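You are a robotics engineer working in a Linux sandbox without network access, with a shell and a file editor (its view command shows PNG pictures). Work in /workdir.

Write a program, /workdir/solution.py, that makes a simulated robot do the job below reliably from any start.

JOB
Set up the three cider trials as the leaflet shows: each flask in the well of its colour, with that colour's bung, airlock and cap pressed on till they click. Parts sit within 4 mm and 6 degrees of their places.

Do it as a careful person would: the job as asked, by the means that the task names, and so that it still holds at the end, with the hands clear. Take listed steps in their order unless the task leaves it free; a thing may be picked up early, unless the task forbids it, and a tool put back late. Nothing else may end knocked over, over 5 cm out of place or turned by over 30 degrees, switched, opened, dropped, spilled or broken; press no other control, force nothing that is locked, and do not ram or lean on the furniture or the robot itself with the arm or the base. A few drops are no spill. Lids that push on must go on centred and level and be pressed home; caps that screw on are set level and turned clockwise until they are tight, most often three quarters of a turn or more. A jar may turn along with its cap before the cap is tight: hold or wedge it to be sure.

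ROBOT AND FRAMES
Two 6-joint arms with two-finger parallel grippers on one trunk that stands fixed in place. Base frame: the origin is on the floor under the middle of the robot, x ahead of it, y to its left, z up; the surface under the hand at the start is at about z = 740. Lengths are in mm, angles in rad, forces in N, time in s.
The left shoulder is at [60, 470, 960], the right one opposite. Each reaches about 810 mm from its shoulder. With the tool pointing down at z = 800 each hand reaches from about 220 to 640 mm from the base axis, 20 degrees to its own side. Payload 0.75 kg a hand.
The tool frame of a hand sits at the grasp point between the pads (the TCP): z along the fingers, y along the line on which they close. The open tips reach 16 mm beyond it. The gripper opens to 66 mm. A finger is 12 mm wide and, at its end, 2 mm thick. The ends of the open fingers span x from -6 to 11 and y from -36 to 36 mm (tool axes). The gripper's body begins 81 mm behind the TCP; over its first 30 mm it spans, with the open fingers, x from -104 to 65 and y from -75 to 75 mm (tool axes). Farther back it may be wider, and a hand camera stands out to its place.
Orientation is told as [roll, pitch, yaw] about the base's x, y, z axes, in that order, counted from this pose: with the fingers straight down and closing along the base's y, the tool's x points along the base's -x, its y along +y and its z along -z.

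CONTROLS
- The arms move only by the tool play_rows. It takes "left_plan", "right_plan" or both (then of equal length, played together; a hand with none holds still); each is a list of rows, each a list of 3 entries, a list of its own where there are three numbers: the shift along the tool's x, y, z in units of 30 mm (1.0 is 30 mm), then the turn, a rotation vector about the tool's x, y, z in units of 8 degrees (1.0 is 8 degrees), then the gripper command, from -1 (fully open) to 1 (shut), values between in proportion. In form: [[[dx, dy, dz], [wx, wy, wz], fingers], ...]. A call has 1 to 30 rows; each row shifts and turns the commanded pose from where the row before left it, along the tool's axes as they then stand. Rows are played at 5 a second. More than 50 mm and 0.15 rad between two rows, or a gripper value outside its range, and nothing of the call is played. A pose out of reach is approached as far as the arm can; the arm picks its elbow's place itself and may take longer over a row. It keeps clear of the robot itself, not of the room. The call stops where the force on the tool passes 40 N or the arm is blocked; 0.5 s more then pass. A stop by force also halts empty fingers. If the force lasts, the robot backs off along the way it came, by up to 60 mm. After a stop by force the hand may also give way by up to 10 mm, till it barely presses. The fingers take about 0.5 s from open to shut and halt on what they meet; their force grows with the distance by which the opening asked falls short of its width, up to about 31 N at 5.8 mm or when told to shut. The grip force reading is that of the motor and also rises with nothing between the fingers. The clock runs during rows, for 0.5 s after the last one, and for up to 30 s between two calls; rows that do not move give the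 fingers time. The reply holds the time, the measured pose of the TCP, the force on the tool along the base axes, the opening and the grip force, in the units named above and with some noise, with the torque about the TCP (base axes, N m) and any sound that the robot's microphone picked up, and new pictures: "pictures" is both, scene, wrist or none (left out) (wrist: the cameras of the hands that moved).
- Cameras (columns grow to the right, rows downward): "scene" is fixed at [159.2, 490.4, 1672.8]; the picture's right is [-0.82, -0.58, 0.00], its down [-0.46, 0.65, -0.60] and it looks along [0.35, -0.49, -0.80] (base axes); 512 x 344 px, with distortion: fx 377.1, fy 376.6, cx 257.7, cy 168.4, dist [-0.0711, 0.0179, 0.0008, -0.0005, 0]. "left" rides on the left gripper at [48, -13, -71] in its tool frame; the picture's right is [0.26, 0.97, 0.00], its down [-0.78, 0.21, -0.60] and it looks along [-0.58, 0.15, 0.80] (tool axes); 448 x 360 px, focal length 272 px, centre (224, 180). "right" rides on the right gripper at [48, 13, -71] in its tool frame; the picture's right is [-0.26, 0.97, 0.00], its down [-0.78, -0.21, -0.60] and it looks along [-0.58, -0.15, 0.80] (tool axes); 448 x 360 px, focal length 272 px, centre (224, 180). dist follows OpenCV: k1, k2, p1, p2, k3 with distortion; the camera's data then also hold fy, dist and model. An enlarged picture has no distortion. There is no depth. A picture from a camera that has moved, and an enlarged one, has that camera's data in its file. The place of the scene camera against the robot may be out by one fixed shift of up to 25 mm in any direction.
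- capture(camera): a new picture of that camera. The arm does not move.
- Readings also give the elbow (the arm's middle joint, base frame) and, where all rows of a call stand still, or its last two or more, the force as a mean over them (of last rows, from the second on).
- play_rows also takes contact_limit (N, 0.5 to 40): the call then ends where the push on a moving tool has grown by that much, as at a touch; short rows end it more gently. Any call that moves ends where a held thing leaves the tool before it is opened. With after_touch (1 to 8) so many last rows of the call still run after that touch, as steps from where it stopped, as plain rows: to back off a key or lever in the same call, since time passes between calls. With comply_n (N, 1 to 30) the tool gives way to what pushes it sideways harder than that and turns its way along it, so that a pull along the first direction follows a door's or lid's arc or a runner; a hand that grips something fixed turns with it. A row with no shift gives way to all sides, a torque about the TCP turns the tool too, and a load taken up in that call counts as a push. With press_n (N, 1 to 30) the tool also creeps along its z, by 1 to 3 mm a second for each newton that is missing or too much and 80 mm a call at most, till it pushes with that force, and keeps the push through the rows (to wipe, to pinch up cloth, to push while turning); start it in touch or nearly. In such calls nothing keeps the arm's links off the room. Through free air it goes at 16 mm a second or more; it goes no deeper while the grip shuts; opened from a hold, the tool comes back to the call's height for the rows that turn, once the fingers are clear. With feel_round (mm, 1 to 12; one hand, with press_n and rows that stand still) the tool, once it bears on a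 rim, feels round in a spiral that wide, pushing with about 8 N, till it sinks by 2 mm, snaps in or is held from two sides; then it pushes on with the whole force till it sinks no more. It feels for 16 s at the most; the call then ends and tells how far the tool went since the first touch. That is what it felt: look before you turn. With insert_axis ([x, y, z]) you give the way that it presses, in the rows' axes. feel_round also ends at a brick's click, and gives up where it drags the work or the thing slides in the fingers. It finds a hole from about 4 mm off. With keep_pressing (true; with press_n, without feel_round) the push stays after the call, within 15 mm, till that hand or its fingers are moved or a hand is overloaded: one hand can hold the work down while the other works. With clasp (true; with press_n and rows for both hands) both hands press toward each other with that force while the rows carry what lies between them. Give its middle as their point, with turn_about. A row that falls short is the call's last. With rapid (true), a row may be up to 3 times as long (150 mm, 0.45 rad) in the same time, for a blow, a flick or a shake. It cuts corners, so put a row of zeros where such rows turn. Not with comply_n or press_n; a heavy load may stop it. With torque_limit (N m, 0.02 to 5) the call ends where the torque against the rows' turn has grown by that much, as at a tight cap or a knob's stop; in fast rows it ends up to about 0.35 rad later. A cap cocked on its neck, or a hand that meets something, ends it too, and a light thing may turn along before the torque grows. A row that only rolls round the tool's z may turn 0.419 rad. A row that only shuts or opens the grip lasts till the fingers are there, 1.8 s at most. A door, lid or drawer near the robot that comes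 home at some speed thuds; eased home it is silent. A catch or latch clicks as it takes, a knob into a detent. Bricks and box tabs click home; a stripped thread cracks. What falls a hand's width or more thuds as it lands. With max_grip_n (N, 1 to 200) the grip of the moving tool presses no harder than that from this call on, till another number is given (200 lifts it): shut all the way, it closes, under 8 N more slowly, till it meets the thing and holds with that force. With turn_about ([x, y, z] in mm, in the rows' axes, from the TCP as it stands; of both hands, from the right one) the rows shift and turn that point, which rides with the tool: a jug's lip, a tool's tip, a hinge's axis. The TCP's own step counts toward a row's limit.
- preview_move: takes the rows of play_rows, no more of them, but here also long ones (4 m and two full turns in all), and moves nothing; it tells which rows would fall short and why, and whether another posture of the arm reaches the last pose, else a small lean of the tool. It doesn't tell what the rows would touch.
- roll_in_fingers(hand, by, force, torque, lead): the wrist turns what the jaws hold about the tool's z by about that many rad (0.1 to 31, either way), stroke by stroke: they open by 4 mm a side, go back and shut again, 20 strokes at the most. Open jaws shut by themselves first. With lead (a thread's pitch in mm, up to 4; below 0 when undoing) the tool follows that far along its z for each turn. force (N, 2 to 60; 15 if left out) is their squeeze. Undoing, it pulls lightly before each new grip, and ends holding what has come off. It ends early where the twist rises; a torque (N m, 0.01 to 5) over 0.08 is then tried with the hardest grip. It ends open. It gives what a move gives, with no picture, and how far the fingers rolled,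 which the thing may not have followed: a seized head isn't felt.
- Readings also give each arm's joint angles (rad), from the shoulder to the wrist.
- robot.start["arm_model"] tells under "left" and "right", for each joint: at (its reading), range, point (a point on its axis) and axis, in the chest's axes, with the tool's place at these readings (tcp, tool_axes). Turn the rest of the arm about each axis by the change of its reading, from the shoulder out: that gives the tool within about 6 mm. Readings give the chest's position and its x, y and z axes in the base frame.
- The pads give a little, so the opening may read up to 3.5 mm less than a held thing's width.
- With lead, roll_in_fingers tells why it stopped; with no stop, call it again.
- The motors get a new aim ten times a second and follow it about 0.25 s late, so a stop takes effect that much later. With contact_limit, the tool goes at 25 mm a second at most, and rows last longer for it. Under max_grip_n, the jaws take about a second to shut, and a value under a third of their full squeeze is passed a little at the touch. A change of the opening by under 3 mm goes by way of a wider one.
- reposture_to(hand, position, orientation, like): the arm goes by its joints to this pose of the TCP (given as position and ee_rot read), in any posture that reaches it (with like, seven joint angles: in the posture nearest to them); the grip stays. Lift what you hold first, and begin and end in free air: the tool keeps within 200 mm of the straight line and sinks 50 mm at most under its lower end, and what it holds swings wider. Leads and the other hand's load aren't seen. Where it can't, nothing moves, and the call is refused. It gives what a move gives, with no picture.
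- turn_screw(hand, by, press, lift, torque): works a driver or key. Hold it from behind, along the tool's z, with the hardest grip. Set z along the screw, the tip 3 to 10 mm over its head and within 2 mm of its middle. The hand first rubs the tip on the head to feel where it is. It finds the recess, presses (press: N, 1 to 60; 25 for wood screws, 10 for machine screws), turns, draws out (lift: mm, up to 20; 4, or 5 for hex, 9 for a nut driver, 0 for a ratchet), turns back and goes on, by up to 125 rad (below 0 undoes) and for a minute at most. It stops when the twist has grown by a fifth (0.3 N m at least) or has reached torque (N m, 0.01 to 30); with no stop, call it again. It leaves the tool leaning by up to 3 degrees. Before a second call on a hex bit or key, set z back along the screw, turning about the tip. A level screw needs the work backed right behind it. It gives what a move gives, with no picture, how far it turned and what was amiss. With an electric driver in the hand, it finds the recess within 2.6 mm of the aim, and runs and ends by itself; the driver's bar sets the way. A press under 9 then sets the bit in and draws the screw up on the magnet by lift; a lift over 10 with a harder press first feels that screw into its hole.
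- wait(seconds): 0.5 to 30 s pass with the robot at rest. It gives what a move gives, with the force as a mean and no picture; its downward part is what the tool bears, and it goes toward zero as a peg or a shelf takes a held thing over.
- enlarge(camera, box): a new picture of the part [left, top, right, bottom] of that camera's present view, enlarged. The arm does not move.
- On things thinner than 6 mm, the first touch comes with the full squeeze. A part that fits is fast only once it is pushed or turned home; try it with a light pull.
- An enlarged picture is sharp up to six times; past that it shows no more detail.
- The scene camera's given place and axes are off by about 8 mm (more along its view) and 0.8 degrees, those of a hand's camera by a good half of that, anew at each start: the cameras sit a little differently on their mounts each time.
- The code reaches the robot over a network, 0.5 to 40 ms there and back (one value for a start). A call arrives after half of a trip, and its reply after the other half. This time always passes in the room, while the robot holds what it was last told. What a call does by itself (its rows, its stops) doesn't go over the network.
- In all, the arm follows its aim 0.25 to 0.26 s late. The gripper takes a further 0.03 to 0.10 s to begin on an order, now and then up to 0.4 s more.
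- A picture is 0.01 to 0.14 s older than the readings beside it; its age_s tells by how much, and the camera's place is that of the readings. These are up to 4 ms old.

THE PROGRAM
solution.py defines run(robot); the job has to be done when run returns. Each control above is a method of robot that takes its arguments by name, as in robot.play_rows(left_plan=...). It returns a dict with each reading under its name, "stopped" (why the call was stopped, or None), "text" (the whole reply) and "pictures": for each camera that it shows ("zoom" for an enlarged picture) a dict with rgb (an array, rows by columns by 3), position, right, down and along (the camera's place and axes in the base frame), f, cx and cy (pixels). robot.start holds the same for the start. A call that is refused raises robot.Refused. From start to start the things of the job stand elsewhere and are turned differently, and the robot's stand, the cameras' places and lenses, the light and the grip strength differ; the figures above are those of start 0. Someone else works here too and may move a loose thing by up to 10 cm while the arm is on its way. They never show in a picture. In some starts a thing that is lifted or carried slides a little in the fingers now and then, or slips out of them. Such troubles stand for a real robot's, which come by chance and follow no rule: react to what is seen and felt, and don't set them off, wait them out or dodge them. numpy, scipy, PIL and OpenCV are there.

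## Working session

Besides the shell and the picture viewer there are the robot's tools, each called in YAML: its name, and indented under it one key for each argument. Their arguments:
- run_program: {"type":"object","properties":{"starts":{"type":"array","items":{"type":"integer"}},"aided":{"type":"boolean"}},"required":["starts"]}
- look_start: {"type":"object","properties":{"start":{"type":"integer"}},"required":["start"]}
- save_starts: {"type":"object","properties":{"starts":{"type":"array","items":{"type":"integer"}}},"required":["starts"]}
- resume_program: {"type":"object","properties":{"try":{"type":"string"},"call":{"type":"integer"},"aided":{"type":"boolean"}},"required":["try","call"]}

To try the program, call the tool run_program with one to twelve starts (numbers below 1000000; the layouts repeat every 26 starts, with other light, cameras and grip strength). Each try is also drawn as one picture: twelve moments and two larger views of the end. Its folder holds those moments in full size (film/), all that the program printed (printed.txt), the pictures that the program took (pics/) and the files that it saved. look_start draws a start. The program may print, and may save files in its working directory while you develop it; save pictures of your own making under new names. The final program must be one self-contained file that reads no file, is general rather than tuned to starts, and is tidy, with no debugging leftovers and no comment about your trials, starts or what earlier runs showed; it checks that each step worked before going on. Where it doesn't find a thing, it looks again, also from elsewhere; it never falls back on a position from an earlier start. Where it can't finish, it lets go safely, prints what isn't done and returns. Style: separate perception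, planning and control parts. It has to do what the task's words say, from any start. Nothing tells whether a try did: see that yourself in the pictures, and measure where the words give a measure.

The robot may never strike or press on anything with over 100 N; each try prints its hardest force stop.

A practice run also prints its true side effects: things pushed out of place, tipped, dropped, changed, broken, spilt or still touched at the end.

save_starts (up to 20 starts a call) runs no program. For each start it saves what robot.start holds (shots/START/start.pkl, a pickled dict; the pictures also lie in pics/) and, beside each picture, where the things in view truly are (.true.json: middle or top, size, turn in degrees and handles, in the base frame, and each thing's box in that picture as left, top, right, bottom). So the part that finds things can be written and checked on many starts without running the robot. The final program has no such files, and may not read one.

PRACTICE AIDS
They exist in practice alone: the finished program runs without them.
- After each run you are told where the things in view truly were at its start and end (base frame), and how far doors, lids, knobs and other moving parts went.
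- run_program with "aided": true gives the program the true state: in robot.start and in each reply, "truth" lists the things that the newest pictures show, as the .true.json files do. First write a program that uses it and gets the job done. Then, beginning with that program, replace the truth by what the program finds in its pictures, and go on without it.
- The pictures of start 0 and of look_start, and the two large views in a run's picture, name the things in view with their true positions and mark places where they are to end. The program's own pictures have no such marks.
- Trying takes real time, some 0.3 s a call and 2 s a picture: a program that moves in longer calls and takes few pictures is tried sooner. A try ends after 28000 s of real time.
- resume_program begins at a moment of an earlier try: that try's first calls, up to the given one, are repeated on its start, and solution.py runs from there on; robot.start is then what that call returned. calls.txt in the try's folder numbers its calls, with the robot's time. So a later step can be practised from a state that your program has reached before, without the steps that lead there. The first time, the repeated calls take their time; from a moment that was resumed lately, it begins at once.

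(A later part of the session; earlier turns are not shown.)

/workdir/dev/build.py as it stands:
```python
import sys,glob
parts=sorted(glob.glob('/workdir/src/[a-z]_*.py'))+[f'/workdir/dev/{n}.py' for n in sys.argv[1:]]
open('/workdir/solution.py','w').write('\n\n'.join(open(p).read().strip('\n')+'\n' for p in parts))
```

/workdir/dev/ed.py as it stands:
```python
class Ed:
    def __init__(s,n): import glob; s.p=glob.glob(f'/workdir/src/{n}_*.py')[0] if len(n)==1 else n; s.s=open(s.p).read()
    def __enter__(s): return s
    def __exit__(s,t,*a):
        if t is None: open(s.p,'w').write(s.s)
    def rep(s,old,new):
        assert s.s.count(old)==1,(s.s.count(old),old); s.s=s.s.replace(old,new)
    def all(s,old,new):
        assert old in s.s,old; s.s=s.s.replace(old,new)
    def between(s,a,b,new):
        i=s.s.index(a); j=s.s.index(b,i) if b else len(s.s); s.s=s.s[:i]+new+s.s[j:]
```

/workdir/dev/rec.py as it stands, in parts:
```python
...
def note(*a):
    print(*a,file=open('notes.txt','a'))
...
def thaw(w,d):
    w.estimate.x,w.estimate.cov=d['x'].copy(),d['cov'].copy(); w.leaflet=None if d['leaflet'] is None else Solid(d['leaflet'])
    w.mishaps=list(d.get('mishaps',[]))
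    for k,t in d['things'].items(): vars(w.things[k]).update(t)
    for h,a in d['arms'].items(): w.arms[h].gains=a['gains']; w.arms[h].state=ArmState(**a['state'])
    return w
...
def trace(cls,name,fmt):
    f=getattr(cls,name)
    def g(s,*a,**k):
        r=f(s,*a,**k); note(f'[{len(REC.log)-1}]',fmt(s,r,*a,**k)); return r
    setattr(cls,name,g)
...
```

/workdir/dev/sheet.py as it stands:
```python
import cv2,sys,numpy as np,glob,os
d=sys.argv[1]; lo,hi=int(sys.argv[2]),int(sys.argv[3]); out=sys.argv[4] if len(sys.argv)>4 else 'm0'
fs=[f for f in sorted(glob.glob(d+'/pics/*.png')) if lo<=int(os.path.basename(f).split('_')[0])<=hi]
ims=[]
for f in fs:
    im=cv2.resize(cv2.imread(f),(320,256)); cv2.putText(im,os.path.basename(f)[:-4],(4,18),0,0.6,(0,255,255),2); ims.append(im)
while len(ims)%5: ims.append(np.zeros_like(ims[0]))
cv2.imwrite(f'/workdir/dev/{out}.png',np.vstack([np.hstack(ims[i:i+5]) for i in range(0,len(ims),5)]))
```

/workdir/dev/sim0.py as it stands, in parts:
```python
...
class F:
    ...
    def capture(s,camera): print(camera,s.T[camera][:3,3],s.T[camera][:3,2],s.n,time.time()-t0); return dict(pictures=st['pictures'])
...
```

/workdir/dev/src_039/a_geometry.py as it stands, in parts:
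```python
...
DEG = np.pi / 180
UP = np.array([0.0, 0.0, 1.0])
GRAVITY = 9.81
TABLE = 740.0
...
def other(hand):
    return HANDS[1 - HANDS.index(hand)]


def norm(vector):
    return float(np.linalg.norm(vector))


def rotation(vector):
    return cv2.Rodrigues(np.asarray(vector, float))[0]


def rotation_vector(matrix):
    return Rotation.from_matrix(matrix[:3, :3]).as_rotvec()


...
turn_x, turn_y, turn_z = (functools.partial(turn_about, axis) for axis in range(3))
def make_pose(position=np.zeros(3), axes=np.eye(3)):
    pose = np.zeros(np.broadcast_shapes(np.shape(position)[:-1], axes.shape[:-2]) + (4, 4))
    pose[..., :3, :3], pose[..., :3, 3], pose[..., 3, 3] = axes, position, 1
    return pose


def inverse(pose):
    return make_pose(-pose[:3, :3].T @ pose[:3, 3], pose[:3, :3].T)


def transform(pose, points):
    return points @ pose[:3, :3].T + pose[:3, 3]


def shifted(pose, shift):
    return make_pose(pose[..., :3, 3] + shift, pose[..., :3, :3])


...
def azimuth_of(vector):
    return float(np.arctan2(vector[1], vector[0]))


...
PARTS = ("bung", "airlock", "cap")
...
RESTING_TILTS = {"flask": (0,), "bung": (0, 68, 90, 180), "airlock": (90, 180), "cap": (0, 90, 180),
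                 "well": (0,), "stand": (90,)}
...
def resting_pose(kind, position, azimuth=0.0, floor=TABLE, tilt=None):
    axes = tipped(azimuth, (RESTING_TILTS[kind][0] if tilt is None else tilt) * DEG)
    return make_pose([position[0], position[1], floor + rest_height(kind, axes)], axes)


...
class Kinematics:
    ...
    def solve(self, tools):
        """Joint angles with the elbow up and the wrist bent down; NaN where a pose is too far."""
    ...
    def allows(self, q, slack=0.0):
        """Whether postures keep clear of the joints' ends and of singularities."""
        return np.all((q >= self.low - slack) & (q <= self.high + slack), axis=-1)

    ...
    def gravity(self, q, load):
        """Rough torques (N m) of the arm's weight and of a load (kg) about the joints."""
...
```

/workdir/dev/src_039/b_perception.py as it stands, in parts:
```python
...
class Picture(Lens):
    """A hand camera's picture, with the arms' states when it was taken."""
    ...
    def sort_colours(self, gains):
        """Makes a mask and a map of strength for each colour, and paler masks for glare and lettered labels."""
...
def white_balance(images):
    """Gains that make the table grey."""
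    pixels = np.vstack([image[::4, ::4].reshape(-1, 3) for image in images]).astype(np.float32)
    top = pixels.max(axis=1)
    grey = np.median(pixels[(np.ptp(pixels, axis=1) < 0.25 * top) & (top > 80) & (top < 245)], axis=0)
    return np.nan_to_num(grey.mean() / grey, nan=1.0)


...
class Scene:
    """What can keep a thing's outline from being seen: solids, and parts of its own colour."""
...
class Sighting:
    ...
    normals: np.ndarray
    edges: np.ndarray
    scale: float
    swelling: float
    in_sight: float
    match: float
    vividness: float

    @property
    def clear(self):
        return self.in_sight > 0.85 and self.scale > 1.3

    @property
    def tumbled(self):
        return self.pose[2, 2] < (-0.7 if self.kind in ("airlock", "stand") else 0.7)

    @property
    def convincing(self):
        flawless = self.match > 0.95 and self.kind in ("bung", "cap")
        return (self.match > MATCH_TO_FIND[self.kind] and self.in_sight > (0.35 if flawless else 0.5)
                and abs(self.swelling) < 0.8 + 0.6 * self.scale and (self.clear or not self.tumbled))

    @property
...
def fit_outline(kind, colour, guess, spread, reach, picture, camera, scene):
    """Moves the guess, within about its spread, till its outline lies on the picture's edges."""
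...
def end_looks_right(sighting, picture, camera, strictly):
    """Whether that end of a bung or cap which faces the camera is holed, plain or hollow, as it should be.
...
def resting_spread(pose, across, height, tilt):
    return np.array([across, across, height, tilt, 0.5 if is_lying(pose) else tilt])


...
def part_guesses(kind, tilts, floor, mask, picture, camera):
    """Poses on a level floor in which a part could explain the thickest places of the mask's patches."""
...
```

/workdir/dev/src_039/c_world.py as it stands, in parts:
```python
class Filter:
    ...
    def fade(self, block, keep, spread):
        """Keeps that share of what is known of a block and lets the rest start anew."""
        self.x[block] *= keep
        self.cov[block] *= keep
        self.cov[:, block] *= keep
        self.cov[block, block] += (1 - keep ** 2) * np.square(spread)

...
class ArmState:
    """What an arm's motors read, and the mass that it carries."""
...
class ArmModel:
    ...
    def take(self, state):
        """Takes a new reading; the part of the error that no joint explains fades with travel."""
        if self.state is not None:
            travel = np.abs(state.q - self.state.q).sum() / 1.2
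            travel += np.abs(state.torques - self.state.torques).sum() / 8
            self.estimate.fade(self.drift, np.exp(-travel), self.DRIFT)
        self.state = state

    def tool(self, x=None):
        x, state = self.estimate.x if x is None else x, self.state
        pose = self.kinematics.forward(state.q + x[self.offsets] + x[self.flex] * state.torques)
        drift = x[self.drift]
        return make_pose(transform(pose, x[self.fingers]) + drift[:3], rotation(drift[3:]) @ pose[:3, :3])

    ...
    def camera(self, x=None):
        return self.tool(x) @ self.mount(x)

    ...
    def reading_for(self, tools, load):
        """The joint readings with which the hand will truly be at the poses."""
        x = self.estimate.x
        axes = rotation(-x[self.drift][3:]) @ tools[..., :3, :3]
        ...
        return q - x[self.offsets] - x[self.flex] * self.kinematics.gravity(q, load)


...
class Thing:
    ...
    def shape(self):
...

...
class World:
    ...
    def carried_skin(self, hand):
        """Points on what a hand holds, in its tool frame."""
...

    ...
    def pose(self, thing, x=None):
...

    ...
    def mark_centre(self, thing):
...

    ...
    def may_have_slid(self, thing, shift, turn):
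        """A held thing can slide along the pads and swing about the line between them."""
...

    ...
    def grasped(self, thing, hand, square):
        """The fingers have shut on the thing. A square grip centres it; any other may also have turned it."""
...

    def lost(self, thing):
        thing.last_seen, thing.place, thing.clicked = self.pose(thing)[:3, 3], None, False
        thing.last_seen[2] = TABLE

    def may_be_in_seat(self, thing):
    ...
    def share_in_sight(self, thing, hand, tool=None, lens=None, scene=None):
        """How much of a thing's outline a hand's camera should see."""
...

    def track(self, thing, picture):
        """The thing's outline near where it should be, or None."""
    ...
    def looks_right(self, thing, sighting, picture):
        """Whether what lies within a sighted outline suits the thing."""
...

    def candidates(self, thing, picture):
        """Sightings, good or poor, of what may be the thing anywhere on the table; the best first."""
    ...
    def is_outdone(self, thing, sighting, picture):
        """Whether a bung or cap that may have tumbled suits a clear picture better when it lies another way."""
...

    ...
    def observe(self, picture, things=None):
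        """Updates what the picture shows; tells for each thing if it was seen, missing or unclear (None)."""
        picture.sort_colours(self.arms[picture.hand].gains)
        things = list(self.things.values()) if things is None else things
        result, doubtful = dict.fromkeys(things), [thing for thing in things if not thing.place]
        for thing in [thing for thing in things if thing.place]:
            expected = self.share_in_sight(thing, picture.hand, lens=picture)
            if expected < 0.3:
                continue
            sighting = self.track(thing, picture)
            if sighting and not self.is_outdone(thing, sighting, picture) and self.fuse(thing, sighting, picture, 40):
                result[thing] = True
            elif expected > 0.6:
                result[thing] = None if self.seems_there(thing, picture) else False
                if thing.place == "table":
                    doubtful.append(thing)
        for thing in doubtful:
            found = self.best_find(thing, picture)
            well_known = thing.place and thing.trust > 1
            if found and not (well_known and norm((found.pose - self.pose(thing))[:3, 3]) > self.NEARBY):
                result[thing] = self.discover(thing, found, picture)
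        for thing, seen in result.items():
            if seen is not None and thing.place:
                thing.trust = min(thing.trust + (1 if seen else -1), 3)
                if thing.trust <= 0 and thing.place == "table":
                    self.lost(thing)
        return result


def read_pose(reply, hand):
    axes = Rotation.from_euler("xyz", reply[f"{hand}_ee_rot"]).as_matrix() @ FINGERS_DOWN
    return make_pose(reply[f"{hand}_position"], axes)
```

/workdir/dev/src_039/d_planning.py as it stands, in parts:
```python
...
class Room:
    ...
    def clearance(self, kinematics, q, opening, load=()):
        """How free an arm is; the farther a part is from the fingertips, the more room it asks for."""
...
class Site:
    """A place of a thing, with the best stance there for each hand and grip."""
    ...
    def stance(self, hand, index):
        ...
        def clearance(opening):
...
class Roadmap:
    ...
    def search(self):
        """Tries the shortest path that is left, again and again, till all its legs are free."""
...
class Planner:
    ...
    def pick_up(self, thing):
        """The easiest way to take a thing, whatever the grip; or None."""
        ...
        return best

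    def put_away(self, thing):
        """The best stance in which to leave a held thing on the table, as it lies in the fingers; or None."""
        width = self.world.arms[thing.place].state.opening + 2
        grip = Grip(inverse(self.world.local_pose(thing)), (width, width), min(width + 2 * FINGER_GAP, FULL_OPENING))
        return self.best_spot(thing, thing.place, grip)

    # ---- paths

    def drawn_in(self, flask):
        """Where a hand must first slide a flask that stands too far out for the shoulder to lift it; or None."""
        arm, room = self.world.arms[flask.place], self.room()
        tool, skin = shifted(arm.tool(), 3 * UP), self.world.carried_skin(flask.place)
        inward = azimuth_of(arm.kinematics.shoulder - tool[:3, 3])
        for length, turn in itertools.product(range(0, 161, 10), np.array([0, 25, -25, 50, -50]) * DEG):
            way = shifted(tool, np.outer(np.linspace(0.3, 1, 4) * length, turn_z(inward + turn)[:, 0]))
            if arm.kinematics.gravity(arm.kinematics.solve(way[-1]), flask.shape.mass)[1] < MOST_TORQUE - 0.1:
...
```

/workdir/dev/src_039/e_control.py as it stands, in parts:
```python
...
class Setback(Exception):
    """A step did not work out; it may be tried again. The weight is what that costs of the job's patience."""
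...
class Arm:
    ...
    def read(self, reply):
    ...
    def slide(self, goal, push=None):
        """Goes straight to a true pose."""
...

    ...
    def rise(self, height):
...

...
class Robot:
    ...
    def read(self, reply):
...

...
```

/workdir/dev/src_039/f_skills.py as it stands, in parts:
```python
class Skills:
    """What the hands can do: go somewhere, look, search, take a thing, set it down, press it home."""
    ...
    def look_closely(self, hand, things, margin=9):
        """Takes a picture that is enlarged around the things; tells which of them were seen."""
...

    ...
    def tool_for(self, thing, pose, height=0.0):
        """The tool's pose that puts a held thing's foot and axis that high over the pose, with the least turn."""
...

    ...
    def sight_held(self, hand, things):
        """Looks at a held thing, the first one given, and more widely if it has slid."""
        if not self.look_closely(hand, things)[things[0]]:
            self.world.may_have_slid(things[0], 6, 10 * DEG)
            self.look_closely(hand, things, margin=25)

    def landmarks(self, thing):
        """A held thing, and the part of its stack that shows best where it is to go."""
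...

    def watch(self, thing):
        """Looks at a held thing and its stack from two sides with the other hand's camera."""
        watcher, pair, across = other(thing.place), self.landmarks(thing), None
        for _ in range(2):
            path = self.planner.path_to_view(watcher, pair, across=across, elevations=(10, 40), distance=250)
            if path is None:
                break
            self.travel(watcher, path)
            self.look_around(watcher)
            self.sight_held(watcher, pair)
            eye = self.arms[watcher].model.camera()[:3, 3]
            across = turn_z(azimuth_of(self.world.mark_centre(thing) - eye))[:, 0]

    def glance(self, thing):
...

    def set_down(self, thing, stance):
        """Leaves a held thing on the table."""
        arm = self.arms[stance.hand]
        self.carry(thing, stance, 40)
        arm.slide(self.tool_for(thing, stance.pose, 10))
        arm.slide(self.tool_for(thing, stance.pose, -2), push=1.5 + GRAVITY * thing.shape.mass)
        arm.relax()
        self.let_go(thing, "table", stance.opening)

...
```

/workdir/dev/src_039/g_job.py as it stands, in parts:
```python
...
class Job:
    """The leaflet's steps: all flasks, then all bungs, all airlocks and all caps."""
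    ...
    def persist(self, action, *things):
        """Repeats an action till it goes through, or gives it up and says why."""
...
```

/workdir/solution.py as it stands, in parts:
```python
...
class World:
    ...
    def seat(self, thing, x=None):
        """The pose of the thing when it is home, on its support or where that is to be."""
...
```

```bash
cd /workdir && python - <<'E'
import glob,re,collections
C=collections.Counter()
for f in sorted(glob.glob('runs/0[23][0-9]_start*/notes.txt')):
    if int(f[5:8])<29: continue
    L=open(f).read().split('\n'); seq=None
    for l in L:
        if l.startswith('put_home'):
            name=' '.join(l.split()[1:3]); seq=[]
        elif seq is not None:
            m=re.match(r'\[\d+\] close (\w+) '+name+r'=(\w+) \|',l)
            if m: seq.append(m.group(2)[0])
            if l.startswith('press') or 'SETBACK' in l:
                key=(name.split()[1],''.join(seq),l.split()[3] if l.startswith('press') else 'setback')
                C[key]+=1
                if 'T' not in key[1]: print(f,name,key,l[:90])
                seq=[] if l.startswith('press') and 'False' in l else None
for k,v in sorted(C.items()): print(k,v)
E
```

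```text
runs/029_start81/notes.txt green cap ('cap', '', 'setback') [462] SETBACK in put_home: the green cap slipped out of the fingers
runs/029_start81/notes.txt green cap ('cap', '', 'setback') [528] SETBACK in put_home: the green cap does not go home
runs/029_start91/notes.txt red flask ('flask', '', 'setback') [165] SETBACK in put_home: the red flask slipped out of the fingers
runs/031_start214/notes.txt green airlock ('airlock', '', 'setback') [376] SETBACK in put_home: the green airlock slipped out of the fingers
runs/031_start217/notes.txt red flask ('flask', '', 'setback') [220] SETBACK in put_home: the left hand was stopped: stopped in row 12 (left hand): the a
runs/031_start232/notes.txt blue flask ('flask', '', 'setback') [196] SETBACK in put_home: the blue flask slipped out of the fingers
runs/034_start240/notes.txt blue bung ('bung', '', 'setback') [312] SETBACK in put_home: the blue bung slipped out of the fingers
runs/034_start240/notes.txt blue cap ('cap', '', 'setback') [567] SETBACK in put_home: the blue cap slipped out of the fingers
('airlock', '', 'setback') 1
('airlock', 'FTTT', 'True') 1
('airlock', 'TNTT', 'False') 1
('airlock', 'TT', 'True') 1
('airlock', 'TTNT', 'True') 1
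('airlock', 'TTT', 'False') 2
('airlock', 'TTT', 'True') 138
('bung', '', 'setback') 1
('bung', 'FTTT', 'True') 1
('bung', 'NTTT', 'True') 2
('bung', 'TFTT', 'True') 1
('bung', 'TNTT', 'True') 1
('bung', 'TTT', 'False') 3
('bung', 'TTT', 'True') 137
('bung', 'TTT', 'setback') 3
('cap', '', 'setback') 3
('cap', 'FTTT', 'True') 3
('cap', 'TFTT', 'False') 2
('cap', 'TFTT', 'True') 1
('cap', 'TNNT', 'False') 1
('cap', 'TNNT', 'setback') 1
('cap', 'TT', 'setback') 1
('cap', 'TTFT', 'False') 1
('cap', 'TTT', 'False') 3
('cap', 'TTT', 'True') 136
('cap', 'TTT', 'setback') 1
('flask', '', 'setback') 3
('flask', 'FTTTT', 'True') 1
('flask', 'TFTTT', 'False') 1
('flask', 'TFTTT', 'True') 4
('flask', 'TTT', 'setback') 2
('flask', 'TTTT', 'False') 3
('flask', 'TTTT', 'True') 136
```

```bash
cd /workdir && cat > dev/bt.py <<'E'
import sys,glob,pickle,re,json,time
src='\n'.join(open(p).read() for p in sorted(glob.glob('/workdir/src/[a-z]_*.py')))
exec(src); exec(open('/workdir/dev/rec.py').read().split('def trace')[0])
def load(d):
    out=[]; f=open(d+'/log.pkl','rb')
    while True:
        try: out.append(pickle.load(f))
        except EOFError: return out
class R:
    def __init__(s,st): s.start=st
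for d in sys.argv[1:]:
    log=load(d)
    for c in sorted(glob.glob(d+'/cp_*_bung.pkl')):
        n=int(re.search(r'cp_(\d+)_',c).group(1)); colour=c.split('_')[-2]; cp=pickle.load(open(c,'rb'))
        sk=Skills(R(cp['start'])); w=thaw(sk.world,cp['world']); t=w.things['bung',colour]
        if t.place!='table' or t.may_have_tumbled: continue
        out=[]
        for name,k,r in log[n+1:n+16]:
            sk.robot.read(r)
            if min(a.opening for a in sk.arms.values())<38: break
            if name in('capture','enlarge'):
                h=k['camera']; p=Picture(h,r['pictures'][h if name=='capture' else 'zoom'],{a:b.state for a,b in w.arms.items()})
                p.sort_colours(w.arms[h].gains)
                if not t.place: break
                s=w.track(t,p) if w.share_in_sight(t,h,lens=p)>0.3 else None
                if s and s.clear:
                    t.last_seen=w.pose(t)[:3,3]; cs=[x for x in w.candidates(t,p) if x.convincing and x.tumbled]; o=w.is_outdone(t,s,p); lr=w.looks_right(t,s,p); t.last_seen=None
                    el=np.arcsin((w.arms[h].camera()[2,3]-760)/norm(w.arms[h].camera()[:3,3]-w.mark_centre(t)))/DEG
                    out.append(f"{name[0]}{el:.0f} {s.match:.2f}/{max([x.match for x in cs],default=0):.2f}{'' if lr else ' NOTRIGHT'}{' OUTDONE' if o else ''}")
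                w.observe(p,[t])
        print(d[5:],n,colour,' | '.join(out),flush=True)
E
nproc; ls -d runs/03[014]_start* | xargs -P 4 -n 3 timeout 500 python dev/bt.py > dev/o1.txt 2>&1; wc -l dev/o1.txt; grep -c OUTDONE dev/o1.txt; grep -E "OUTDONE|NOTRIGHT|0\.[5-8][0-9]/" dev/o1.txt | head -50; head -20 dev/o1.txt
```

```text
2
141 dev/o1.txt
0
030_start208 268 green c43 1.00/0.00 | e43 0.97/0.00 | c33 0.75/0.00
034_start250 262 red cnan 1.00/1.00 | enan 1.00/1.00 | c31 0.80/0.00
030_start223 748 green 
030_start223 889 blue 
030_start208 268 green c43 1.00/0.00 | e43 0.97/0.00 | c33 0.75/0.00
030_start219 203 green c43 1.00/0.00 | e43 1.00/0.00 | c31 1.00/0.00
030_start227 160 green c60 1.00/0.00 | e59 1.00/0.00 | c52 1.00/0.00 | c44 1.00/0.00
030_start225 242 green c62 1.00/0.00 | e62 1.00/0.00 | c68 1.00/0.00 | c65 1.00/0.00
030_start219 238 red c47 1.00/0.00 | e47 1.00/0.00 | c38 1.00/0.00
030_start208 307 red c62 1.00/0.00 | e62 1.00/0.00 | c58 1.00/0.00 | c50 1.00/0.00
030_start227 196 red c60 1.00/0.00 | e60 1.00/0.00 | c66 1.00/0.00 | c63 1.00/0.00
030_start219 270 blue e66 1.00/0.94 | c73 1.00/1.00 | c66 1.00/0.00
030_start225 277 red c78 1.00/1.00 | e79 1.00/1.00 | c74 1.00/0.00 | c70 1.00/0.00
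030_start227 234 blue c59 1.00/0.00 | e60 1.00/0.00 | c70 1.00/0.00 | c65 1.00/0.00
030_start208 343 blue c60 1.00/0.00 | e60 1.00/0.00 | c70 1.00/0.00 | c66 1.00/0.00
030_start225 310 blue c59 1.00/0.00 | e59 1.00/0.00 | c53 1.00/0.00
030_start220 244 green c61 1.00/0.00 | e62 1.00/0.00 | c71 1.00/0.00 | c67 1.00/0.00
030_start228 253 green c60 1.00/0.00 | e61 1.00/0.00 | c49 1.00/0.00
/workdir/dev/bt.py:28: RuntimeWarning: invalid value encountered in arcsin
  el=np.arcsin((w.arms[h].camera()[2,3]-760)/norm(w.arms[h].camera()[:3,3]-w.mark_centre(t)))/DEG
030_start209 201 green c61 1.00/0.00 | e62 1.00/0.00 | c57 1.00/0.00 | c50 1.00/0.00
030_start225 37 blue c61 1.00/0.00 | e61 1.00/0.00 | c62 1.00/0.00 | c55 1.00/0.00
```

```bash
cd /workdir && cat > dev/bt2.py <<'E'
import sys,glob,pickle,re,json,time
exec('\n'.join(open(p).read() for p in sorted(glob.glob('/workdir/src/[a-z]_*.py'))))
d='/workdir/runs/039_start324/pics/'
gains=white_balance([cv2.imread(f)[...,::-1] for f in sorted(glob.glob(d+'0*_right.png'))])
for n in ['265_right','266_zoom','269_right','271_right','297_right','298_zoom','301_right','303_right']:
    j=json.load(open(d+n+'.json')); j['rgb']=cv2.imread(d+n+'.png')[...,::-1].copy(); p=Picture('right',j,None); p.sort_colours(gains)
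    cam=make_pose(j['position'],np.column_stack([j['right'],j['down'],j['along']]))
    out={}
    for tilt in RESTING_TILTS['bung']:
        ss=[fit_outline('bung','green',g,resting_spread(g,20,6,2.5*DEG),10,p,cam,Scene([])) for g in part_guesses('bung',(tilt,),TABLE,p.masks['green'],p,cam)]
        ss=[s for s in ss if s]
        if ss: s=max(ss,key=lambda s:s.match); out[tilt]=f'{s.match:.2f} sw{s.swelling:.1f} sc{s.scale:.1f} {end_looks_right(s,p,cam,True)}'
    print(n,out)
E
python dev/bt2.py
```

```text
265_right {0: '0.69 sw0.3 sc2.0 False', 68: '1.00 sw0.5 sc1.9 True', 90: '0.72 sw1.9 sc1.9 True', 180: '0.64 sw1.9 sc1.7 False'}
266_zoom {0: '0.77 sw0.7 sc5.1 False', 68: '1.00 sw0.9 sc4.9 True', 90: '0.79 sw2.6 sc4.8 False', 180: '0.65 sw2.6 sc4.4 False'}
269_right {0: '0.70 sw0.3 sc2.3 False', 68: '1.00 sw0.6 sc2.2 True', 90: '0.75 sw1.9 sc2.2 True', 180: '0.63 sw1.8 sc2.0 False'}
271_right {0: '0.86 sw0.7 sc2.6 False', 68: '1.00 sw0.5 sc2.5 True', 90: '0.63 sw2.6 sc2.5 True', 180: '0.69 sw3.0 sc2.2 False'}
297_right {0: '0.72 sw0.2 sc2.3 False', 68: '1.00 sw0.5 sc2.2 True', 90: '0.88 sw1.3 sc2.2 True', 180: '0.57 sw1.5 sc2.0 False'}
298_zoom {0: '0.67 sw0.5 sc5.4 False', 68: '1.00 sw1.1 sc5.2 True', 90: '0.93 sw2.2 sc5.2 True', 180: '0.54 sw1.6 sc4.7 False'}
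301_right {0: '0.94 sw1.1 sc2.8 False', 68: '1.00 sw0.9 sc2.7 True', 90: '0.84 sw2.0 sc2.6 True', 180: '0.57 sw2.2 sc2.3 False'}
303_right {0: '0.96 sw2.1 sc3.2 False', 68: '1.00 sw0.2 sc3.1 True', 90: '0.99 sw1.8 sc3.0 True', 180: '0.55 sw0.5 sc2.6 False'}
```

```bash
cd /workdir && cat > dev/sd.py <<'E'
import sys,glob,pickle,re
exec('\n'.join(open(p).read() for p in sorted(glob.glob('/workdir/src/[a-z]_*.py'))))
def load(d):
    out=[]; f=open(d+'/log.pkl','rb')
    while True:
        try: n,k,r=pickle.load(f); r.pop('pictures',None); out.append((n,k,r))
        except EOFError: return out
for d in sys.argv[1:]:
    L=open(d+'/notes.txt').read().split('\n')
    if not any(l.startswith('set_down') for l in L): continue
    log=load(d)
    for i,l in enumerate(L):
        if l.startswith('set_down'):
            s=[x for x in L[i+1:i+9] if ' slide ' in x or 'SETBACK' in x][:2]
            if len(s)<2 or 'SETBACK' in s[0]: continue
            n=int(s[0][1:].split(']')[0]); h=s[0].split()[2]; name=' '.join(l.split()[1:3])
            prev=next(r for _,_,r in log[n-1::-1] if h+'_position' in r)
            turn=rotation_vector(read_pose(log[n][2],h)@inverse(read_pose(prev,h)))/DEG
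            tilt=[t['tilt'] for t in (log[n-1][2].get('truth') or []) if t['name']==name]
            print(f'{norm(turn):.1f}',d[5:],n,name.replace(' ','_'),'true tilt before',tilt,'Fz',log[n][2][h+'_force'][2],log[n+1][2][h+'_force'][2],'leanz',round(read_pose(prev,h)[2,2],2))
E
ls -d runs/029_start* runs/03[014]_start* | xargs -P 2 -n 6 timeout 500 python dev/sd.py > dev/o2.txt 2>&1; wc -l dev/o2.txt; sort -rn dev/o2.txt | head -30; echo; sort -k10 -rn dev/o2.txt | head -8; awk '{print int($1/2)*2}' dev/o2.txt | sort -n | uniq -c
```

```text
186 dev/o2.txt
21.3 030_start208 113 red_airlock true tilt before [87] Fz -1.2 9.0 leanz -0.65
21.1 029_start94 126 red_airlock true tilt before [79] Fz 1.5 3.9 leanz -0.98
16.1 034_start250 111 red_airlock true tilt before [81] Fz 0.1 5.0 leanz -0.98
10.1 034_start250 91 blue_airlock true tilt before [89] Fz 1.2 7.3 leanz -0.84
9.4 030_start209 540 blue_cap true tilt before [5] Fz 0.7 5.7 leanz -0.68
8.5 031_start231 54 green_airlock true tilt before [90] Fz 0.5 1.0 leanz -0.86
8.3 031_start215 234 green_airlock true tilt before [92] Fz 2.3 17.6 leanz -0.98
7.5 029_start87 97 blue_cap true tilt before [6] Fz 1.0 13.2 leanz -0.94
7.2 029_start85 482 green_cap true tilt before [1] Fz -2.0 7.5 leanz -0.69
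6.9 034_start243 188 blue_airlock true tilt before [90] Fz 0.9 0.6 leanz -0.83
6.5 030_start220 139 green_airlock true tilt before [93] Fz 1.4 6.7 leanz -0.73
5.0 031_start214 92 green_airlock true tilt before [86] Fz 0.6 1.0 leanz -0.78
4.6 031_start217 95 blue_cap true tilt before [5] Fz 1.5 10.3 leanz -0.94
4.2 029_start91 115 green_bung true tilt before [5] Fz 1.4 10.0 leanz -0.87
4.0 031_start232 113 green_airlock true tilt before [95] Fz -1.6 6.9 leanz -0.98
3.8 030_start228 127 red_airlock true tilt before [90] Fz 1.0 3.4 leanz -0.78
3.6 034_start248 61 green_airlock true tilt before [91] Fz 0.5 10.5 leanz -0.98
3.4 030_start220 113 red_airlock true tilt before [90] Fz 1.9 8.9 leanz -1.0
3.2 029_start86 54 blue_airlock true tilt before [91] Fz 1.4 8.3 leanz -0.87
3.2 029_start68 100 blue_airlock true tilt before [91] Fz 1.3 8.6 leanz -0.72
3.1 031_start213 112 green_airlock true tilt before [89] Fz 0.8 12.5 leanz -1.0
3.0 029_start81 553 green_cap true tilt before [90] Fz 1.4 8.5 leanz -0.72
2.8 034_start246 112 green_airlock true tilt before [94] Fz 1.4 6.2 leanz -0.73
2.8 034_start240 53 blue_cap true tilt before [3] Fz 0.7 4.2 leanz -0.98
2.7 034_start242 52 blue_airlock true tilt before [90] Fz 1.6 9.7 leanz -0.87
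2.5 029_start85 126 blue_airlock true tilt before [90] Fz 0.4 6.9 leanz -0.85
2.4 031_start215 73 green_cap true tilt before [1] Fz 1.8 5.7 leanz -0.82
2.4 030_start229 562 blue_cap true tilt before [2] Fz 2.3 3.6 leanz -0.8
2.4 029_start81 532 green_cap true tilt before [178] Fz 1.3 5.8 leanz -0.81
2.3 034_start240 93 green_airlock true tilt before [89] Fz 1.4 0.8 leanz -0.78

8.3 031_start215 234 green_airlock true tilt before [92] Fz 2.3 17.6 leanz -0.98
2.4 030_start229 562 blue_cap true tilt before [2] Fz 2.3 3.6 leanz -0.8
0.8 030_start228 85 green_airlock true tilt before [91] Fz 2.3 7.4 leanz -1.0
1.2 029_start81 573 green_cap true tilt before [90] Fz 2.2 9.0 leanz -0.71
1.8 034_start250 52 blue_cap true tilt before [0] Fz 2.1 5.2 leanz -0.99
1.4 029_start84 52 blue_cap true tilt before [1] Fz 2.1 1.9 leanz -0.98
0.6 034_start239 99 blue_airlock true tilt before [91] Fz 2.1 7.3 leanz -1.0
0.2 030_start229 55 green_airlock true tilt before [91] Fz 2.1 14.3 leanz -1.0
    151 0
     20 2
      4 4
      4 6
      3 8
      1 10
      1 16
      2 20
```

```bash
cd /workdir && python - <<'E'
exec(open('/workdir/dev/ed.py').read())
with Ed('c') as e:
    e.rep('''    def lost(self, thing):
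        thing.last_seen, thing.place, thing.clicked = self.pose(thing)[:3, 3], None, False
        thing.last_seen[2] = TABLE
''','''    def suspect(self, thing):
        """Allows from now on that the thing may lie any way up."""
        thing.last_seen = np.append(self.pose(thing)[:2, 3], TABLE)

    def lost(self, thing):
        self.suspect(thing)
        thing.place, thing.clicked = None, False
''')
    e.rep('''            sighting = self.track(thing, picture)
            if sighting and not''','''            sighting = self.track(thing, picture)
            if sighting and thing.place == "table" and sighting.may_be_toppled:
                self.suspect(thing)
            if sighting and not''')
with Ed('b') as e:
    e.rep('''    @property
    def convincing(self):''','''    @property
    def may_be_toppled(self):
        """A bung topples at a touch, and much of its outline then still suits one that stands."""
        return self.kind == "bung" and self.clear and self.match < 0.92

    @property
    def convincing(self):''')
with Ed('d') as e:
    e.rep('''    # ---- paths
''','''    def landing(self, stance, levelled):
        """The tool's pose for setting a thing down: the one that levels it as it now lies in the fingers, or,
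        if that is much tighter than the stance, the stance's own at the height that the thing needs."""
        kinematics, room = self.world.arms[stance.hand].kinematics, self.room()
        q = kinematics.solve(levelled)
        least = min(room.clearance(kinematics, stance.q, stance.opening), Site.GOOD_CLEARANCE) - 5
        if kinematics.allows(q, slack=0.15) and room.clearance(kinematics, q, stance.opening) > least:
            return levelled
        lowest = transform(stance.tool, self.world.carried_skin(stance.hand))[:, 2].min()
        return shifted(stance.tool, UP * max(TABLE - lowest, 0))

    # ---- paths
''')
with Ed('f') as e:
    e.rep('''        """Looks at a held thing, the first one given, and more widely if it has slid."""
        if not self.look_closely(hand, things)[things[0]]:
            self.world.may_have_slid(things[0], 6, 10 * DEG)
            self.look_closely(hand, things, margin=25)
''','''        """Looks at a held thing, the first one given, and more widely if it has slid; tells if it had not."""
        if not (as_expected := self.look_closely(hand, things)[things[0]]):
            self.world.may_have_slid(things[0], 6, 10 * DEG)
            self.look_closely(hand, things, margin=25)
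        return as_expected
''')
    e.rep('''        watcher, pair, across = other(thing.place), self.landmarks(thing), None
''','''        watcher, pair, across, surprises = other(thing.place), self.landmarks(thing), None, 0
''')
    e.rep('''            self.sight_held(watcher, pair)
            eye = self.arms[watcher].model.camera()[:3, 3]
            across = turn_z(azimuth_of(self.world.mark_centre(thing) - eye))[:, 0]
''','''            surprises += not self.sight_held(watcher, pair)
            eye = self.arms[watcher].model.camera()[:3, 3]
            across = turn_z(azimuth_of(self.world.mark_centre(thing) - eye))[:, 0]
        if surprises == 2 and thing.kind in PARTS and not thing.may_have_tumbled:
            self.world.suspect(thing)
            raise Setback(f"the {thing} does not lie in the fingers as it should")
''')
    e.rep('''        arm.slide(self.tool_for(thing, stance.pose, 10))
        arm.slide(self.tool_for(thing, stance.pose, -2), push=1.5 + GRAVITY * thing.shape.mass)
''','''        landing = self.planner.landing(stance, self.tool_for(thing, stance.pose))
        arm.slide(shifted(landing, 10 * UP))
        arm.slide(shifted(landing, -2 * UP), push=1.5 + GRAVITY * thing.shape.mass)
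''')
E
diff -r dev/src_039 src; grep -n "tool_for" src/*.py; python dev/sheet.py runs/039_start321 0 0 m0; python - <<'E'
import re
L=[l.split() for l in open('/workdir/runs/039_start321/calls.txt')]
print([l for l in L if len(l)>4][:5])
E
```

```text
diff -r dev/src_039/b_perception.py src/b_perception.py
233a234,238
>     def may_be_toppled(self):
>         """A bung topples at a touch, and much of its outline then still suits one that stands."""
>         return self.kind == "bung" and self.clear and self.match < 0.92
> 
>     @property
diff -r dev/src_039/c_world.py src/c_world.py
320a321,324
>     def suspect(self, thing):
>         """Allows from now on that the thing may lie any way up."""
>         thing.last_seen = np.append(self.pose(thing)[:2, 3], TABLE)
> 
322,323c326,327
<         thing.last_seen, thing.place, thing.clicked = self.pose(thing)[:3, 3], None, False
<         thing.last_seen[2] = TABLE
---
>         self.suspect(thing)
>         thing.place, thing.clicked = None, False
530a535,536
>             if sighting and thing.place == "table" and sighting.may_be_toppled:
>                 self.suspect(thing)
diff -r dev/src_039/d_planning.py src/d_planning.py
457a458,468
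>     def landing(self, stance, levelled):
>         """The tool's pose for setting a thing down: the one that levels it as it now lies in the fingers, or,
>         if that is much tighter than the stance, the stance's own at the height that the thing needs."""
>         kinematics, room = self.world.arms[stance.hand].kinematics, self.room()
>         q = kinematics.solve(levelled)
>         least = min(room.clearance(kinematics, stance.q, stance.opening), Site.GOOD_CLEARANCE) - 5
>         if kinematics.allows(q, slack=0.15) and room.clearance(kinematics, q, stance.opening) > least:
>             return levelled
>         lowest = transform(stance.tool, self.world.carried_skin(stance.hand))[:, 2].min()
>         return shifted(stance.tool, UP * max(TABLE - lowest, 0))
> 
diff -r dev/src_039/f_skills.py src/f_skills.py
208,209c208,209
<         """Looks at a held thing, the first one given, and more widely if it has slid."""
<         if not self.look_closely(hand, things)[things[0]]:
---
>         """Looks at a held thing, the first one given, and more widely if it has slid; tells if it had not."""
>         if not (as_expected := self.look_closely(hand, things)[things[0]]):
211a212
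>         return as_expected
220c221
<         watcher, pair, across = other(thing.place), self.landmarks(thing), None
---
>         watcher, pair, across, surprises = other(thing.place), self.landmarks(thing), None, 0
227c228
<             self.sight_held(watcher, pair)
---
>             surprises += not self.sight_held(watcher, pair)
229a231,233
>         if surprises == 2 and thing.kind in PARTS and not thing.may_have_tumbled:
>             self.world.suspect(thing)
>             raise Setback(f"the {thing} does not lie in the fingers as it should")
291,292c295,297
<         arm.slide(self.tool_for(thing, stance.pose, 10))
<         arm.slide(self.tool_for(thing, stance.pose, -2), push=1.5 + GRAVITY * thing.shape.mass)
---
>         landing = self.planner.landing(stance, self.tool_for(thing, stance.pose))
>         arm.slide(shifted(landing, 10 * UP))
>         arm.slide(shifted(landing, -2 * UP), push=1.5 + GRAVITY * thing.shape.mass)
src/f_skills.py:190:    def tool_for(self, thing, pose, height=0.0):
src/f_skills.py:197:        return self.tool_for(thing, self.world.seat(thing), height)
src/f_skills.py:295:        landing = self.planner.landing(stance, self.tool_for(thing, stance.pose))
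[]
```

View /workdir/runs/039_start321/film.png

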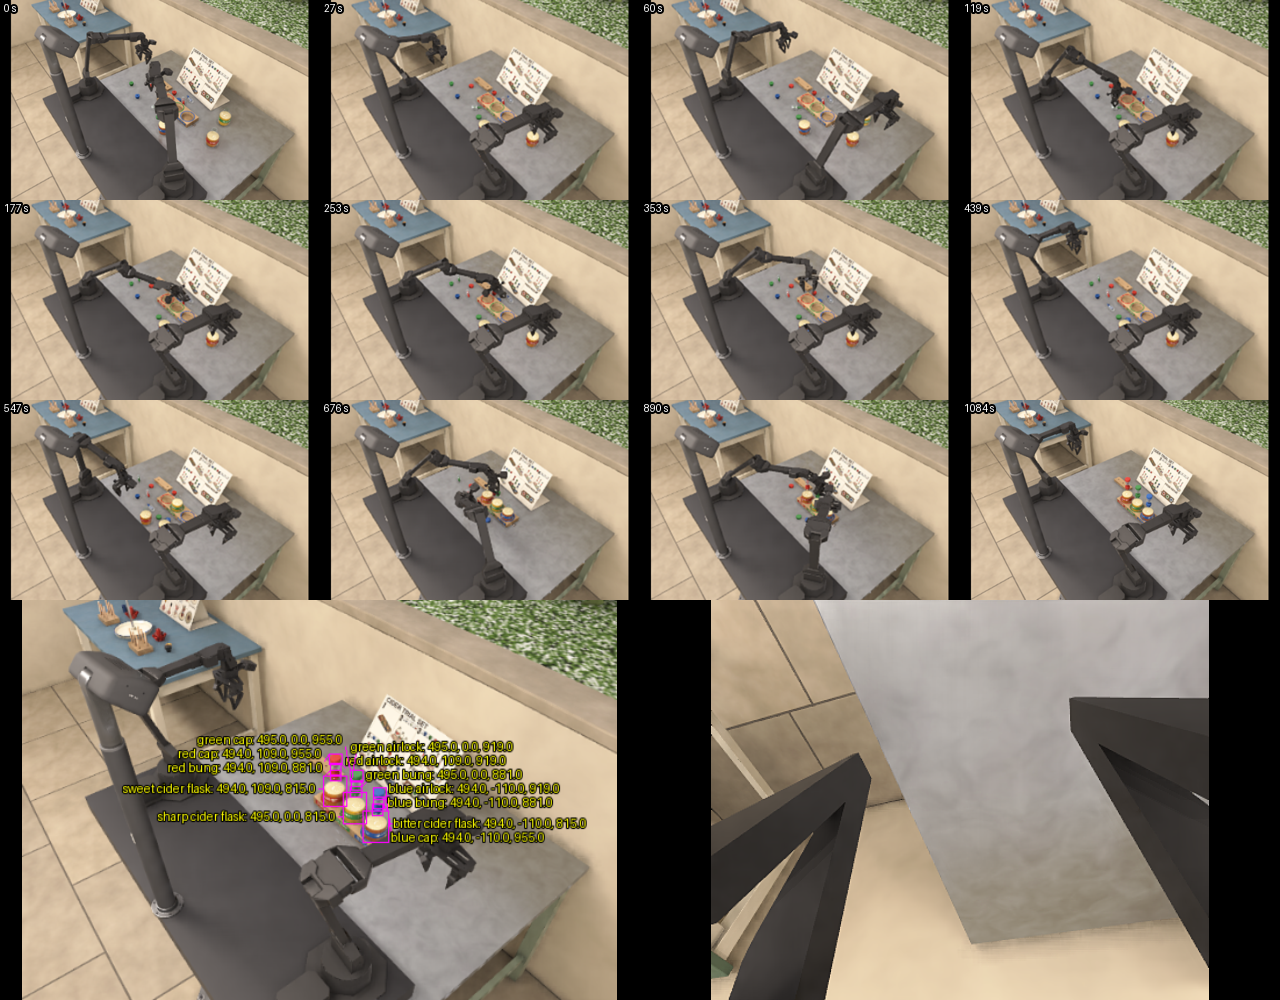

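```bash
cd /workdir && python - <<'E'
exec(open('/workdir/dev/ed.py').read())
with Ed('f') as e:
    e.rep('''    def tool_for(self, thing, pose, height=0.0):
        """The tool's pose that puts a held thing's foot and axis that high over the pose, with the least turn."""
        now = self.world.pose(thing)
        goal = make_pose(pose[:3, 3] + UP * height, shortest_turn''','''    def tool_for(self, thing, pose):
        """The tool's pose that gives a held thing the pose's foot and axis, with the least turn."""
        now = self.world.pose(thing)
        goal = make_pose(pose[:3, 3], shortest_turn''')
    e.rep('''        return self.tool_for(thing, self.world.seat(thing), height)''','''        return shifted(self.tool_for(thing, self.world.seat(thing)), UP * height)''')
E
grep -n "def shifted" -A6 src/a_geometry.py
cat >> dev/full.py <<'E'
if 'landing' in vars(Planner):
    trace(Planner,'landing',lambda s,r,st,lv:f'landing turn {norm(rotation_vector(lv@inverse(st.tool)))/DEG:.1f} '+('levelled' if r is lv else 'FALLBACK'))
    trace(World,'suspect',lambda s,r,t:f'suspect {t} {t.place}')
E
python dev/build.py && python dev/unused.py; python dev/build.py rec full && python -c "
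import py_compile; py_compile.compile('/workdir/solution.py',doraise=True)"
```

```text
86:def shifted(pose, shift):
87-    return make_pose(pose[..., :3, 3] + shift, pose[..., :3, :3])
88-
89-
90-def blend(start, end, share):
91-    turn = rotation(share * rotation_vector(end @ inverse(start)))
92-    return make_pose(start[:3, 3] + share * (end[:3, 3] - start[:3, 3]), turn @ start[:3, :3])
once: ['__str__']
long: []
```

run_program:
  starts: [324,321]
  aided: true

```text
start 324: the program ran to its end; ended at 929 s after 576 calls; force stops 0; side effects: none; picture: runs/049_start324/film.png
truly, at the start (base frame, mm): sweet cider flask middle [435.0, -357.0, 805.0], turned -139.0 degrees; sharp cider flask middle [523.0, -619.0, 805.0], turned 50.0 degrees; bitter cider flask middle [602.0, -405.0, 805.0], turned -6.0 degrees; red bung middle [451.0, 103.0, 754.0], turned -44.0 degrees; red airlock middle [743.0, 238.0, 756.0], turned 156.0 degrees; red cap middle [474.0, 235.0, 748.0], turned -96.0 degrees; green bung middle [546.0, 186.0, 754.0], turned 116.0 degrees; green airlock middle [626.0, 10.0, 756.0], turned -137.0 degrees; green cap middle [328.0, 89.0, 748.0], turned -178.0 degrees; blue bung middle [365.0, -78.0, 754.0], turned -56.0 degrees; blue airlock middle [544.0, 24.0, 784.0], turned 173.0 degrees; blue cap middle [432.0, -104.0, 748.0], turned -27.0 degrees
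truly, at the end (base frame, mm): sweet cider flask middle [545.0, -41.0, 815.0], turned 82.0 degrees; sharp cider flask middle [544.0, -151.0, 815.0], turned 105.0 degrees; bitter cider flask middle [544.0, -260.0, 815.0], turned 12.0 degrees; red bung middle [545.0, -41.0, 881.0], turned -55.0 degrees; red airlock middle [545.0, -41.0, 919.0], turned 94.0 degrees; red cap middle [545.0, -41.0, 955.0], turned 118.0 degrees; green bung middle [544.0, -151.0, 881.0], turned 74.0 degrees; green airlock middle [544.0, -151.0, 919.0], turned 157.0 degrees; green cap middle [544.0, -151.0, 955.0], turned 153.0 degrees; blue bung middle [544.0, -260.0, 881.0], turned -85.0 degrees; blue airlock middle [544.0, -260.0, 919.0], turned 137.0 degrees; blue cap middle [544.0, -260.0, 955.0], turned -38.0 degrees
The three trials are set up.
1107s 577 calls; relay gb | relay ba | relay ra | relay ga | 381:noclick green airlock

start 321: the program ran to its end; ended at 1006 s after 567 calls; force stops 0; side effects: none; picture: runs/049_start321/film.png
truly, at the start (base frame, mm): sweet cider flask middle [480.0, -355.0, 805.0], turned 90.0 degrees; sharp cider flask middle [674.0, -285.0, 805.0], turned -146.0 degrees; bitter cider flask middle [304.0, -97.0, 805.0], turned 132.0 degrees; red bung middle [589.0, 140.0, 754.0], turned -23.0 degrees; red airlock middle [584.0, 30.0, 756.0], turned -41.0 degrees; red cap middle [508.0, 325.0, 748.0], turned 140.0 degrees; green bung middle [393.0, 434.0, 754.0], turned 56.0 degrees; green airlock middle [392.0, 101.0, 756.0], turned 47.0 degrees; green cap middle [350.0, 23.0, 748.0], turned -70.0 degrees; blue bung middle [347.0, 280.0, 754.0], turned 53.0 degrees; blue airlock middle [641.0, 25.0, 756.0], turned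 -14.0 degrees; blue cap middle [570.0, 69.0, 748.0], turned 89.0 degrees; airlock stand middle [595.0, 285.0, 750.0], turned -90.0 degrees
truly, at the end (base frame, mm): sweet cider flask middle [494.0, 109.0, 815.0], turned 170.0 degrees; sharp cider flask middle [495.0, 0.0, 815.0], turned -118.0 degrees; bitter cider flask middle [495.0, -109.0, 815.0], turned 115.0 degrees; red bung middle [494.0, 109.0, 881.0], turned -43.0 degrees; red airlock middle [494.0, 109.0, 919.0], turned -173.0 degrees; red cap middle [494.0, 109.0, 955.0], turned 122.0 degrees; green bung middle [495.0, 0.0, 881.0], turned -153.0 degrees; green airlock middle [495.0, 0.0, 919.0], turned 149.0 degrees; green cap middle [495.0, 0.0, 955.0], turned -103.0 degrees; blue bung middle [495.0, -109.0, 881.0], turned -130.0 degrees; blue airlock middle [495.0, -109.0, 919.0], turned -23.0 degrees; blue cap middle [495.0, -109.0, 955.0], turned -134.0 degrees
The three trials are set up.
1254s 568 calls; relay ga | relay ra | relay bc | relay ba | relay rf
```

```bash
cd /workdir && python dev/build.py && cp -r src dev/src_050 && cp solution.py dev/final_050.py && grep -hE "landing|suspect|SETBACK|stopped [^N]" runs/049_start324/notes.txt runs/049_start321/notes.txt | cut -c1-160; grep -h -B3 -A4 FALLBACK runs/049_start32*/notes.txt | cut -c1-220
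```

```text
[29] suspect red well table
[51] landing turn 0.5 levelled
[72] landing turn 0.3 levelled
[93] landing turn 2.0 levelled
[114] landing turn 6.3 levelled
[214] suspect green bung table
[29] suspect blue well table
[29] suspect blue well table
[61] landing turn 0.4 levelled
[78] landing turn 0.0 levelled
[103] landing turn 6.0 levelled
[124] landing turn 30.4 levelled
[178] landing turn 0.0 levelled
```

```bash
cd /workdir && cat > dev/lt.py <<'E'
import sys,glob,pickle,re
exec('\n'.join(open(p).read() for p in sorted(glob.glob('/workdir/src/[a-z]_*.py')))); exec(open('/workdir/dev/rec.py').read().split('def trace')[0])
class R:
    def __init__(s,st): s.start=st
cp=pickle.load(open(glob.glob('/workdir/runs/049_start324/cp_*fw_green_airlock.pkl')[0],'rb'))
sk=Skills(R(cp['start'])); w=thaw(sk.world,cp['world']); t=w.things['airlock','green']; pl=sk.planner
tr=pl.pick_up(t); h=tr.take.hand; arm=w.arms[h]
arm.state=ArmState(arm.reading_for(tr.take.tool,0),31.,arm.kinematics.gravity(tr.take.q,0)); w.grasped(t,h,tr.take.grip.square)
st=pl.put_away(t); print(h,st.pose[:3,3].round(),st.tool[:3,2],pl.room().clearance(arm.kinematics,st.q,st.opening))
for axis in np.eye(3):
    for a in (-22,-8,-2,2,8,22):
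        lv=make_pose(st.tool[:3,3],rotation(axis*a*DEG)@st.tool[:3,:3]); r=pl.landing(st,lv)
        print(axis,a,'levelled' if r is lv else f'fallback {(r-st.tool)[:3,3]}',round(pl.room().clearance(arm.kinematics,arm.kinematics.solve(lv),st.opening),1))
print(pl.landing(st,shifted(st.tool,[900,0,0]))[:3,3])
E
timeout 200 python dev/lt.py
cat > dev/res4.py <<'E'
def _run(robot):
    job=Job(robot); w=job.world
    job.skills.arms['left'].rise(60)
    job.persist(job.skills.survey)
    t=w.things['bung','green']; note('after survey',t.place,t.may_have_tumbled)
    t.place,t.base,t.trust,t.last_seen='table',resting_pose('bung',(412,-3)),3,None
    w.estimate.fade(t.numbers,0.0,[3,3,0.4,0.2*DEG,0.2*DEG])
    job.persist(job.bring_forward,t)
    r=robot.capture(camera='scene'); print(w.pose(t)[:3,2:].T,[(x['centre'],x['tilt']) for x in r['truth'] if x['name']=='green bung'])
E
python dev/build.py rec full res4
```

```text
left [ 420. -230.  756.] [ 0.37 -0.64 -0.67] 11.085918412108754
[1. 0. 0.] -22 fallback [0. 0. 0.] -12.7
[1. 0. 0.] -8 levelled 10.1
[1. 0. 0.] -2 levelled 11.0
[1. 0. 0.] 2 levelled 11.6
[1. 0. 0.] 8 levelled 14.6
[1. 0. 0.] 22 fallback [0. 0. 0.] 56.0
[0. 1. 0.] -22 fallback [0. 0. 0.] -2.1
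[0. 1. 0.] -8 levelled 11.5
[0. 1. 0.] -2 levelled 11.2
[0. 1. 0.] 2 levelled 10.9
[0. 1. 0.] 8 levelled 10.9
[0. 1. 0.] 22 fallback [0. 0. 0.] 6.3
[0. 0. 1.] -22 fallback [0. 0. 0.] -2.2
[0. 0. 1.] -8 fallback [0. 0. 0.] -1.3
[0. 0. 1.] -2 levelled 8.5
[0. 0. 1.] 2 levelled 13.7
[0. 0. 1.] 8 levelled 15.6
[0. 0. 1.] 22 fallback [0. 0. 0.] 15.8
[ 358.86 -190.    766.13]
```

resume_program:
  try: "039_start324"
  call: 119
  aided: true

```text
start 324: the program ran to its end; ended at 295 s after 0 calls; force stops 0; side effects: none; picture: runs/050_start324/film.png
truly, at the start (base frame, mm): sweet cider flask middle [435.0, -357.0, 805.0], turned -139.0 degrees; sharp cider flask middle [523.0, -619.0, 805.0], turned 50.0 degrees; bitter cider flask middle [602.0, -405.0, 805.0], turned -6.0 degrees; red bung middle [451.0, 103.0, 754.0], turned -44.0 degrees; red airlock middle [743.0, 238.0, 756.0], turned 156.0 degrees; red cap middle [474.0, 235.0, 748.0], turned -96.0 degrees; green bung middle [546.0, 186.0, 754.0], turned 116.0 degrees; green airlock middle [626.0, 10.0, 756.0], turned -137.0 degrees; green cap middle [328.0, 89.0, 748.0], turned -178.0 degrees; blue bung middle [365.0, -78.0, 754.0], turned -56.0 degrees; blue airlock middle [544.0, 24.0, 784.0], turned 173.0 degrees; blue cap middle [432.0, -104.0, 748.0], turned -27.0 degrees
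truly, at the end (base frame, mm): sweet cider flask middle [435.0, -357.0, 805.0], turned -139.0 degrees; sharp cider flask middle [523.0, -619.0, 805.0], turned 50.0 degrees; bitter cider flask middle [602.0, -405.0, 805.0], turned -6.0 degrees; red bung middle [451.0, 103.0, 754.0], turned -44.0 degrees; red airlock middle [393.0, 189.0, 756.0], turned 30.0 degrees; red cap middle [474.0, 235.0, 748.0], turned -96.0 degrees; green bung middle [416.0, -3.0, 756.0], turned 106.0 degrees; green airlock middle [446.0, -226.0, 756.0], turned -180.0 degrees; blue airlock middle [413.0, -486.0, 756.0], turned 89.0 degrees; blue cap middle [432.0, -104.0, 748.0], turned -27.0 degrees; airlock stand middle [645.0, 135.0, 750.0], turned -90.0 degrees
0s 1 calls; CRASH
```

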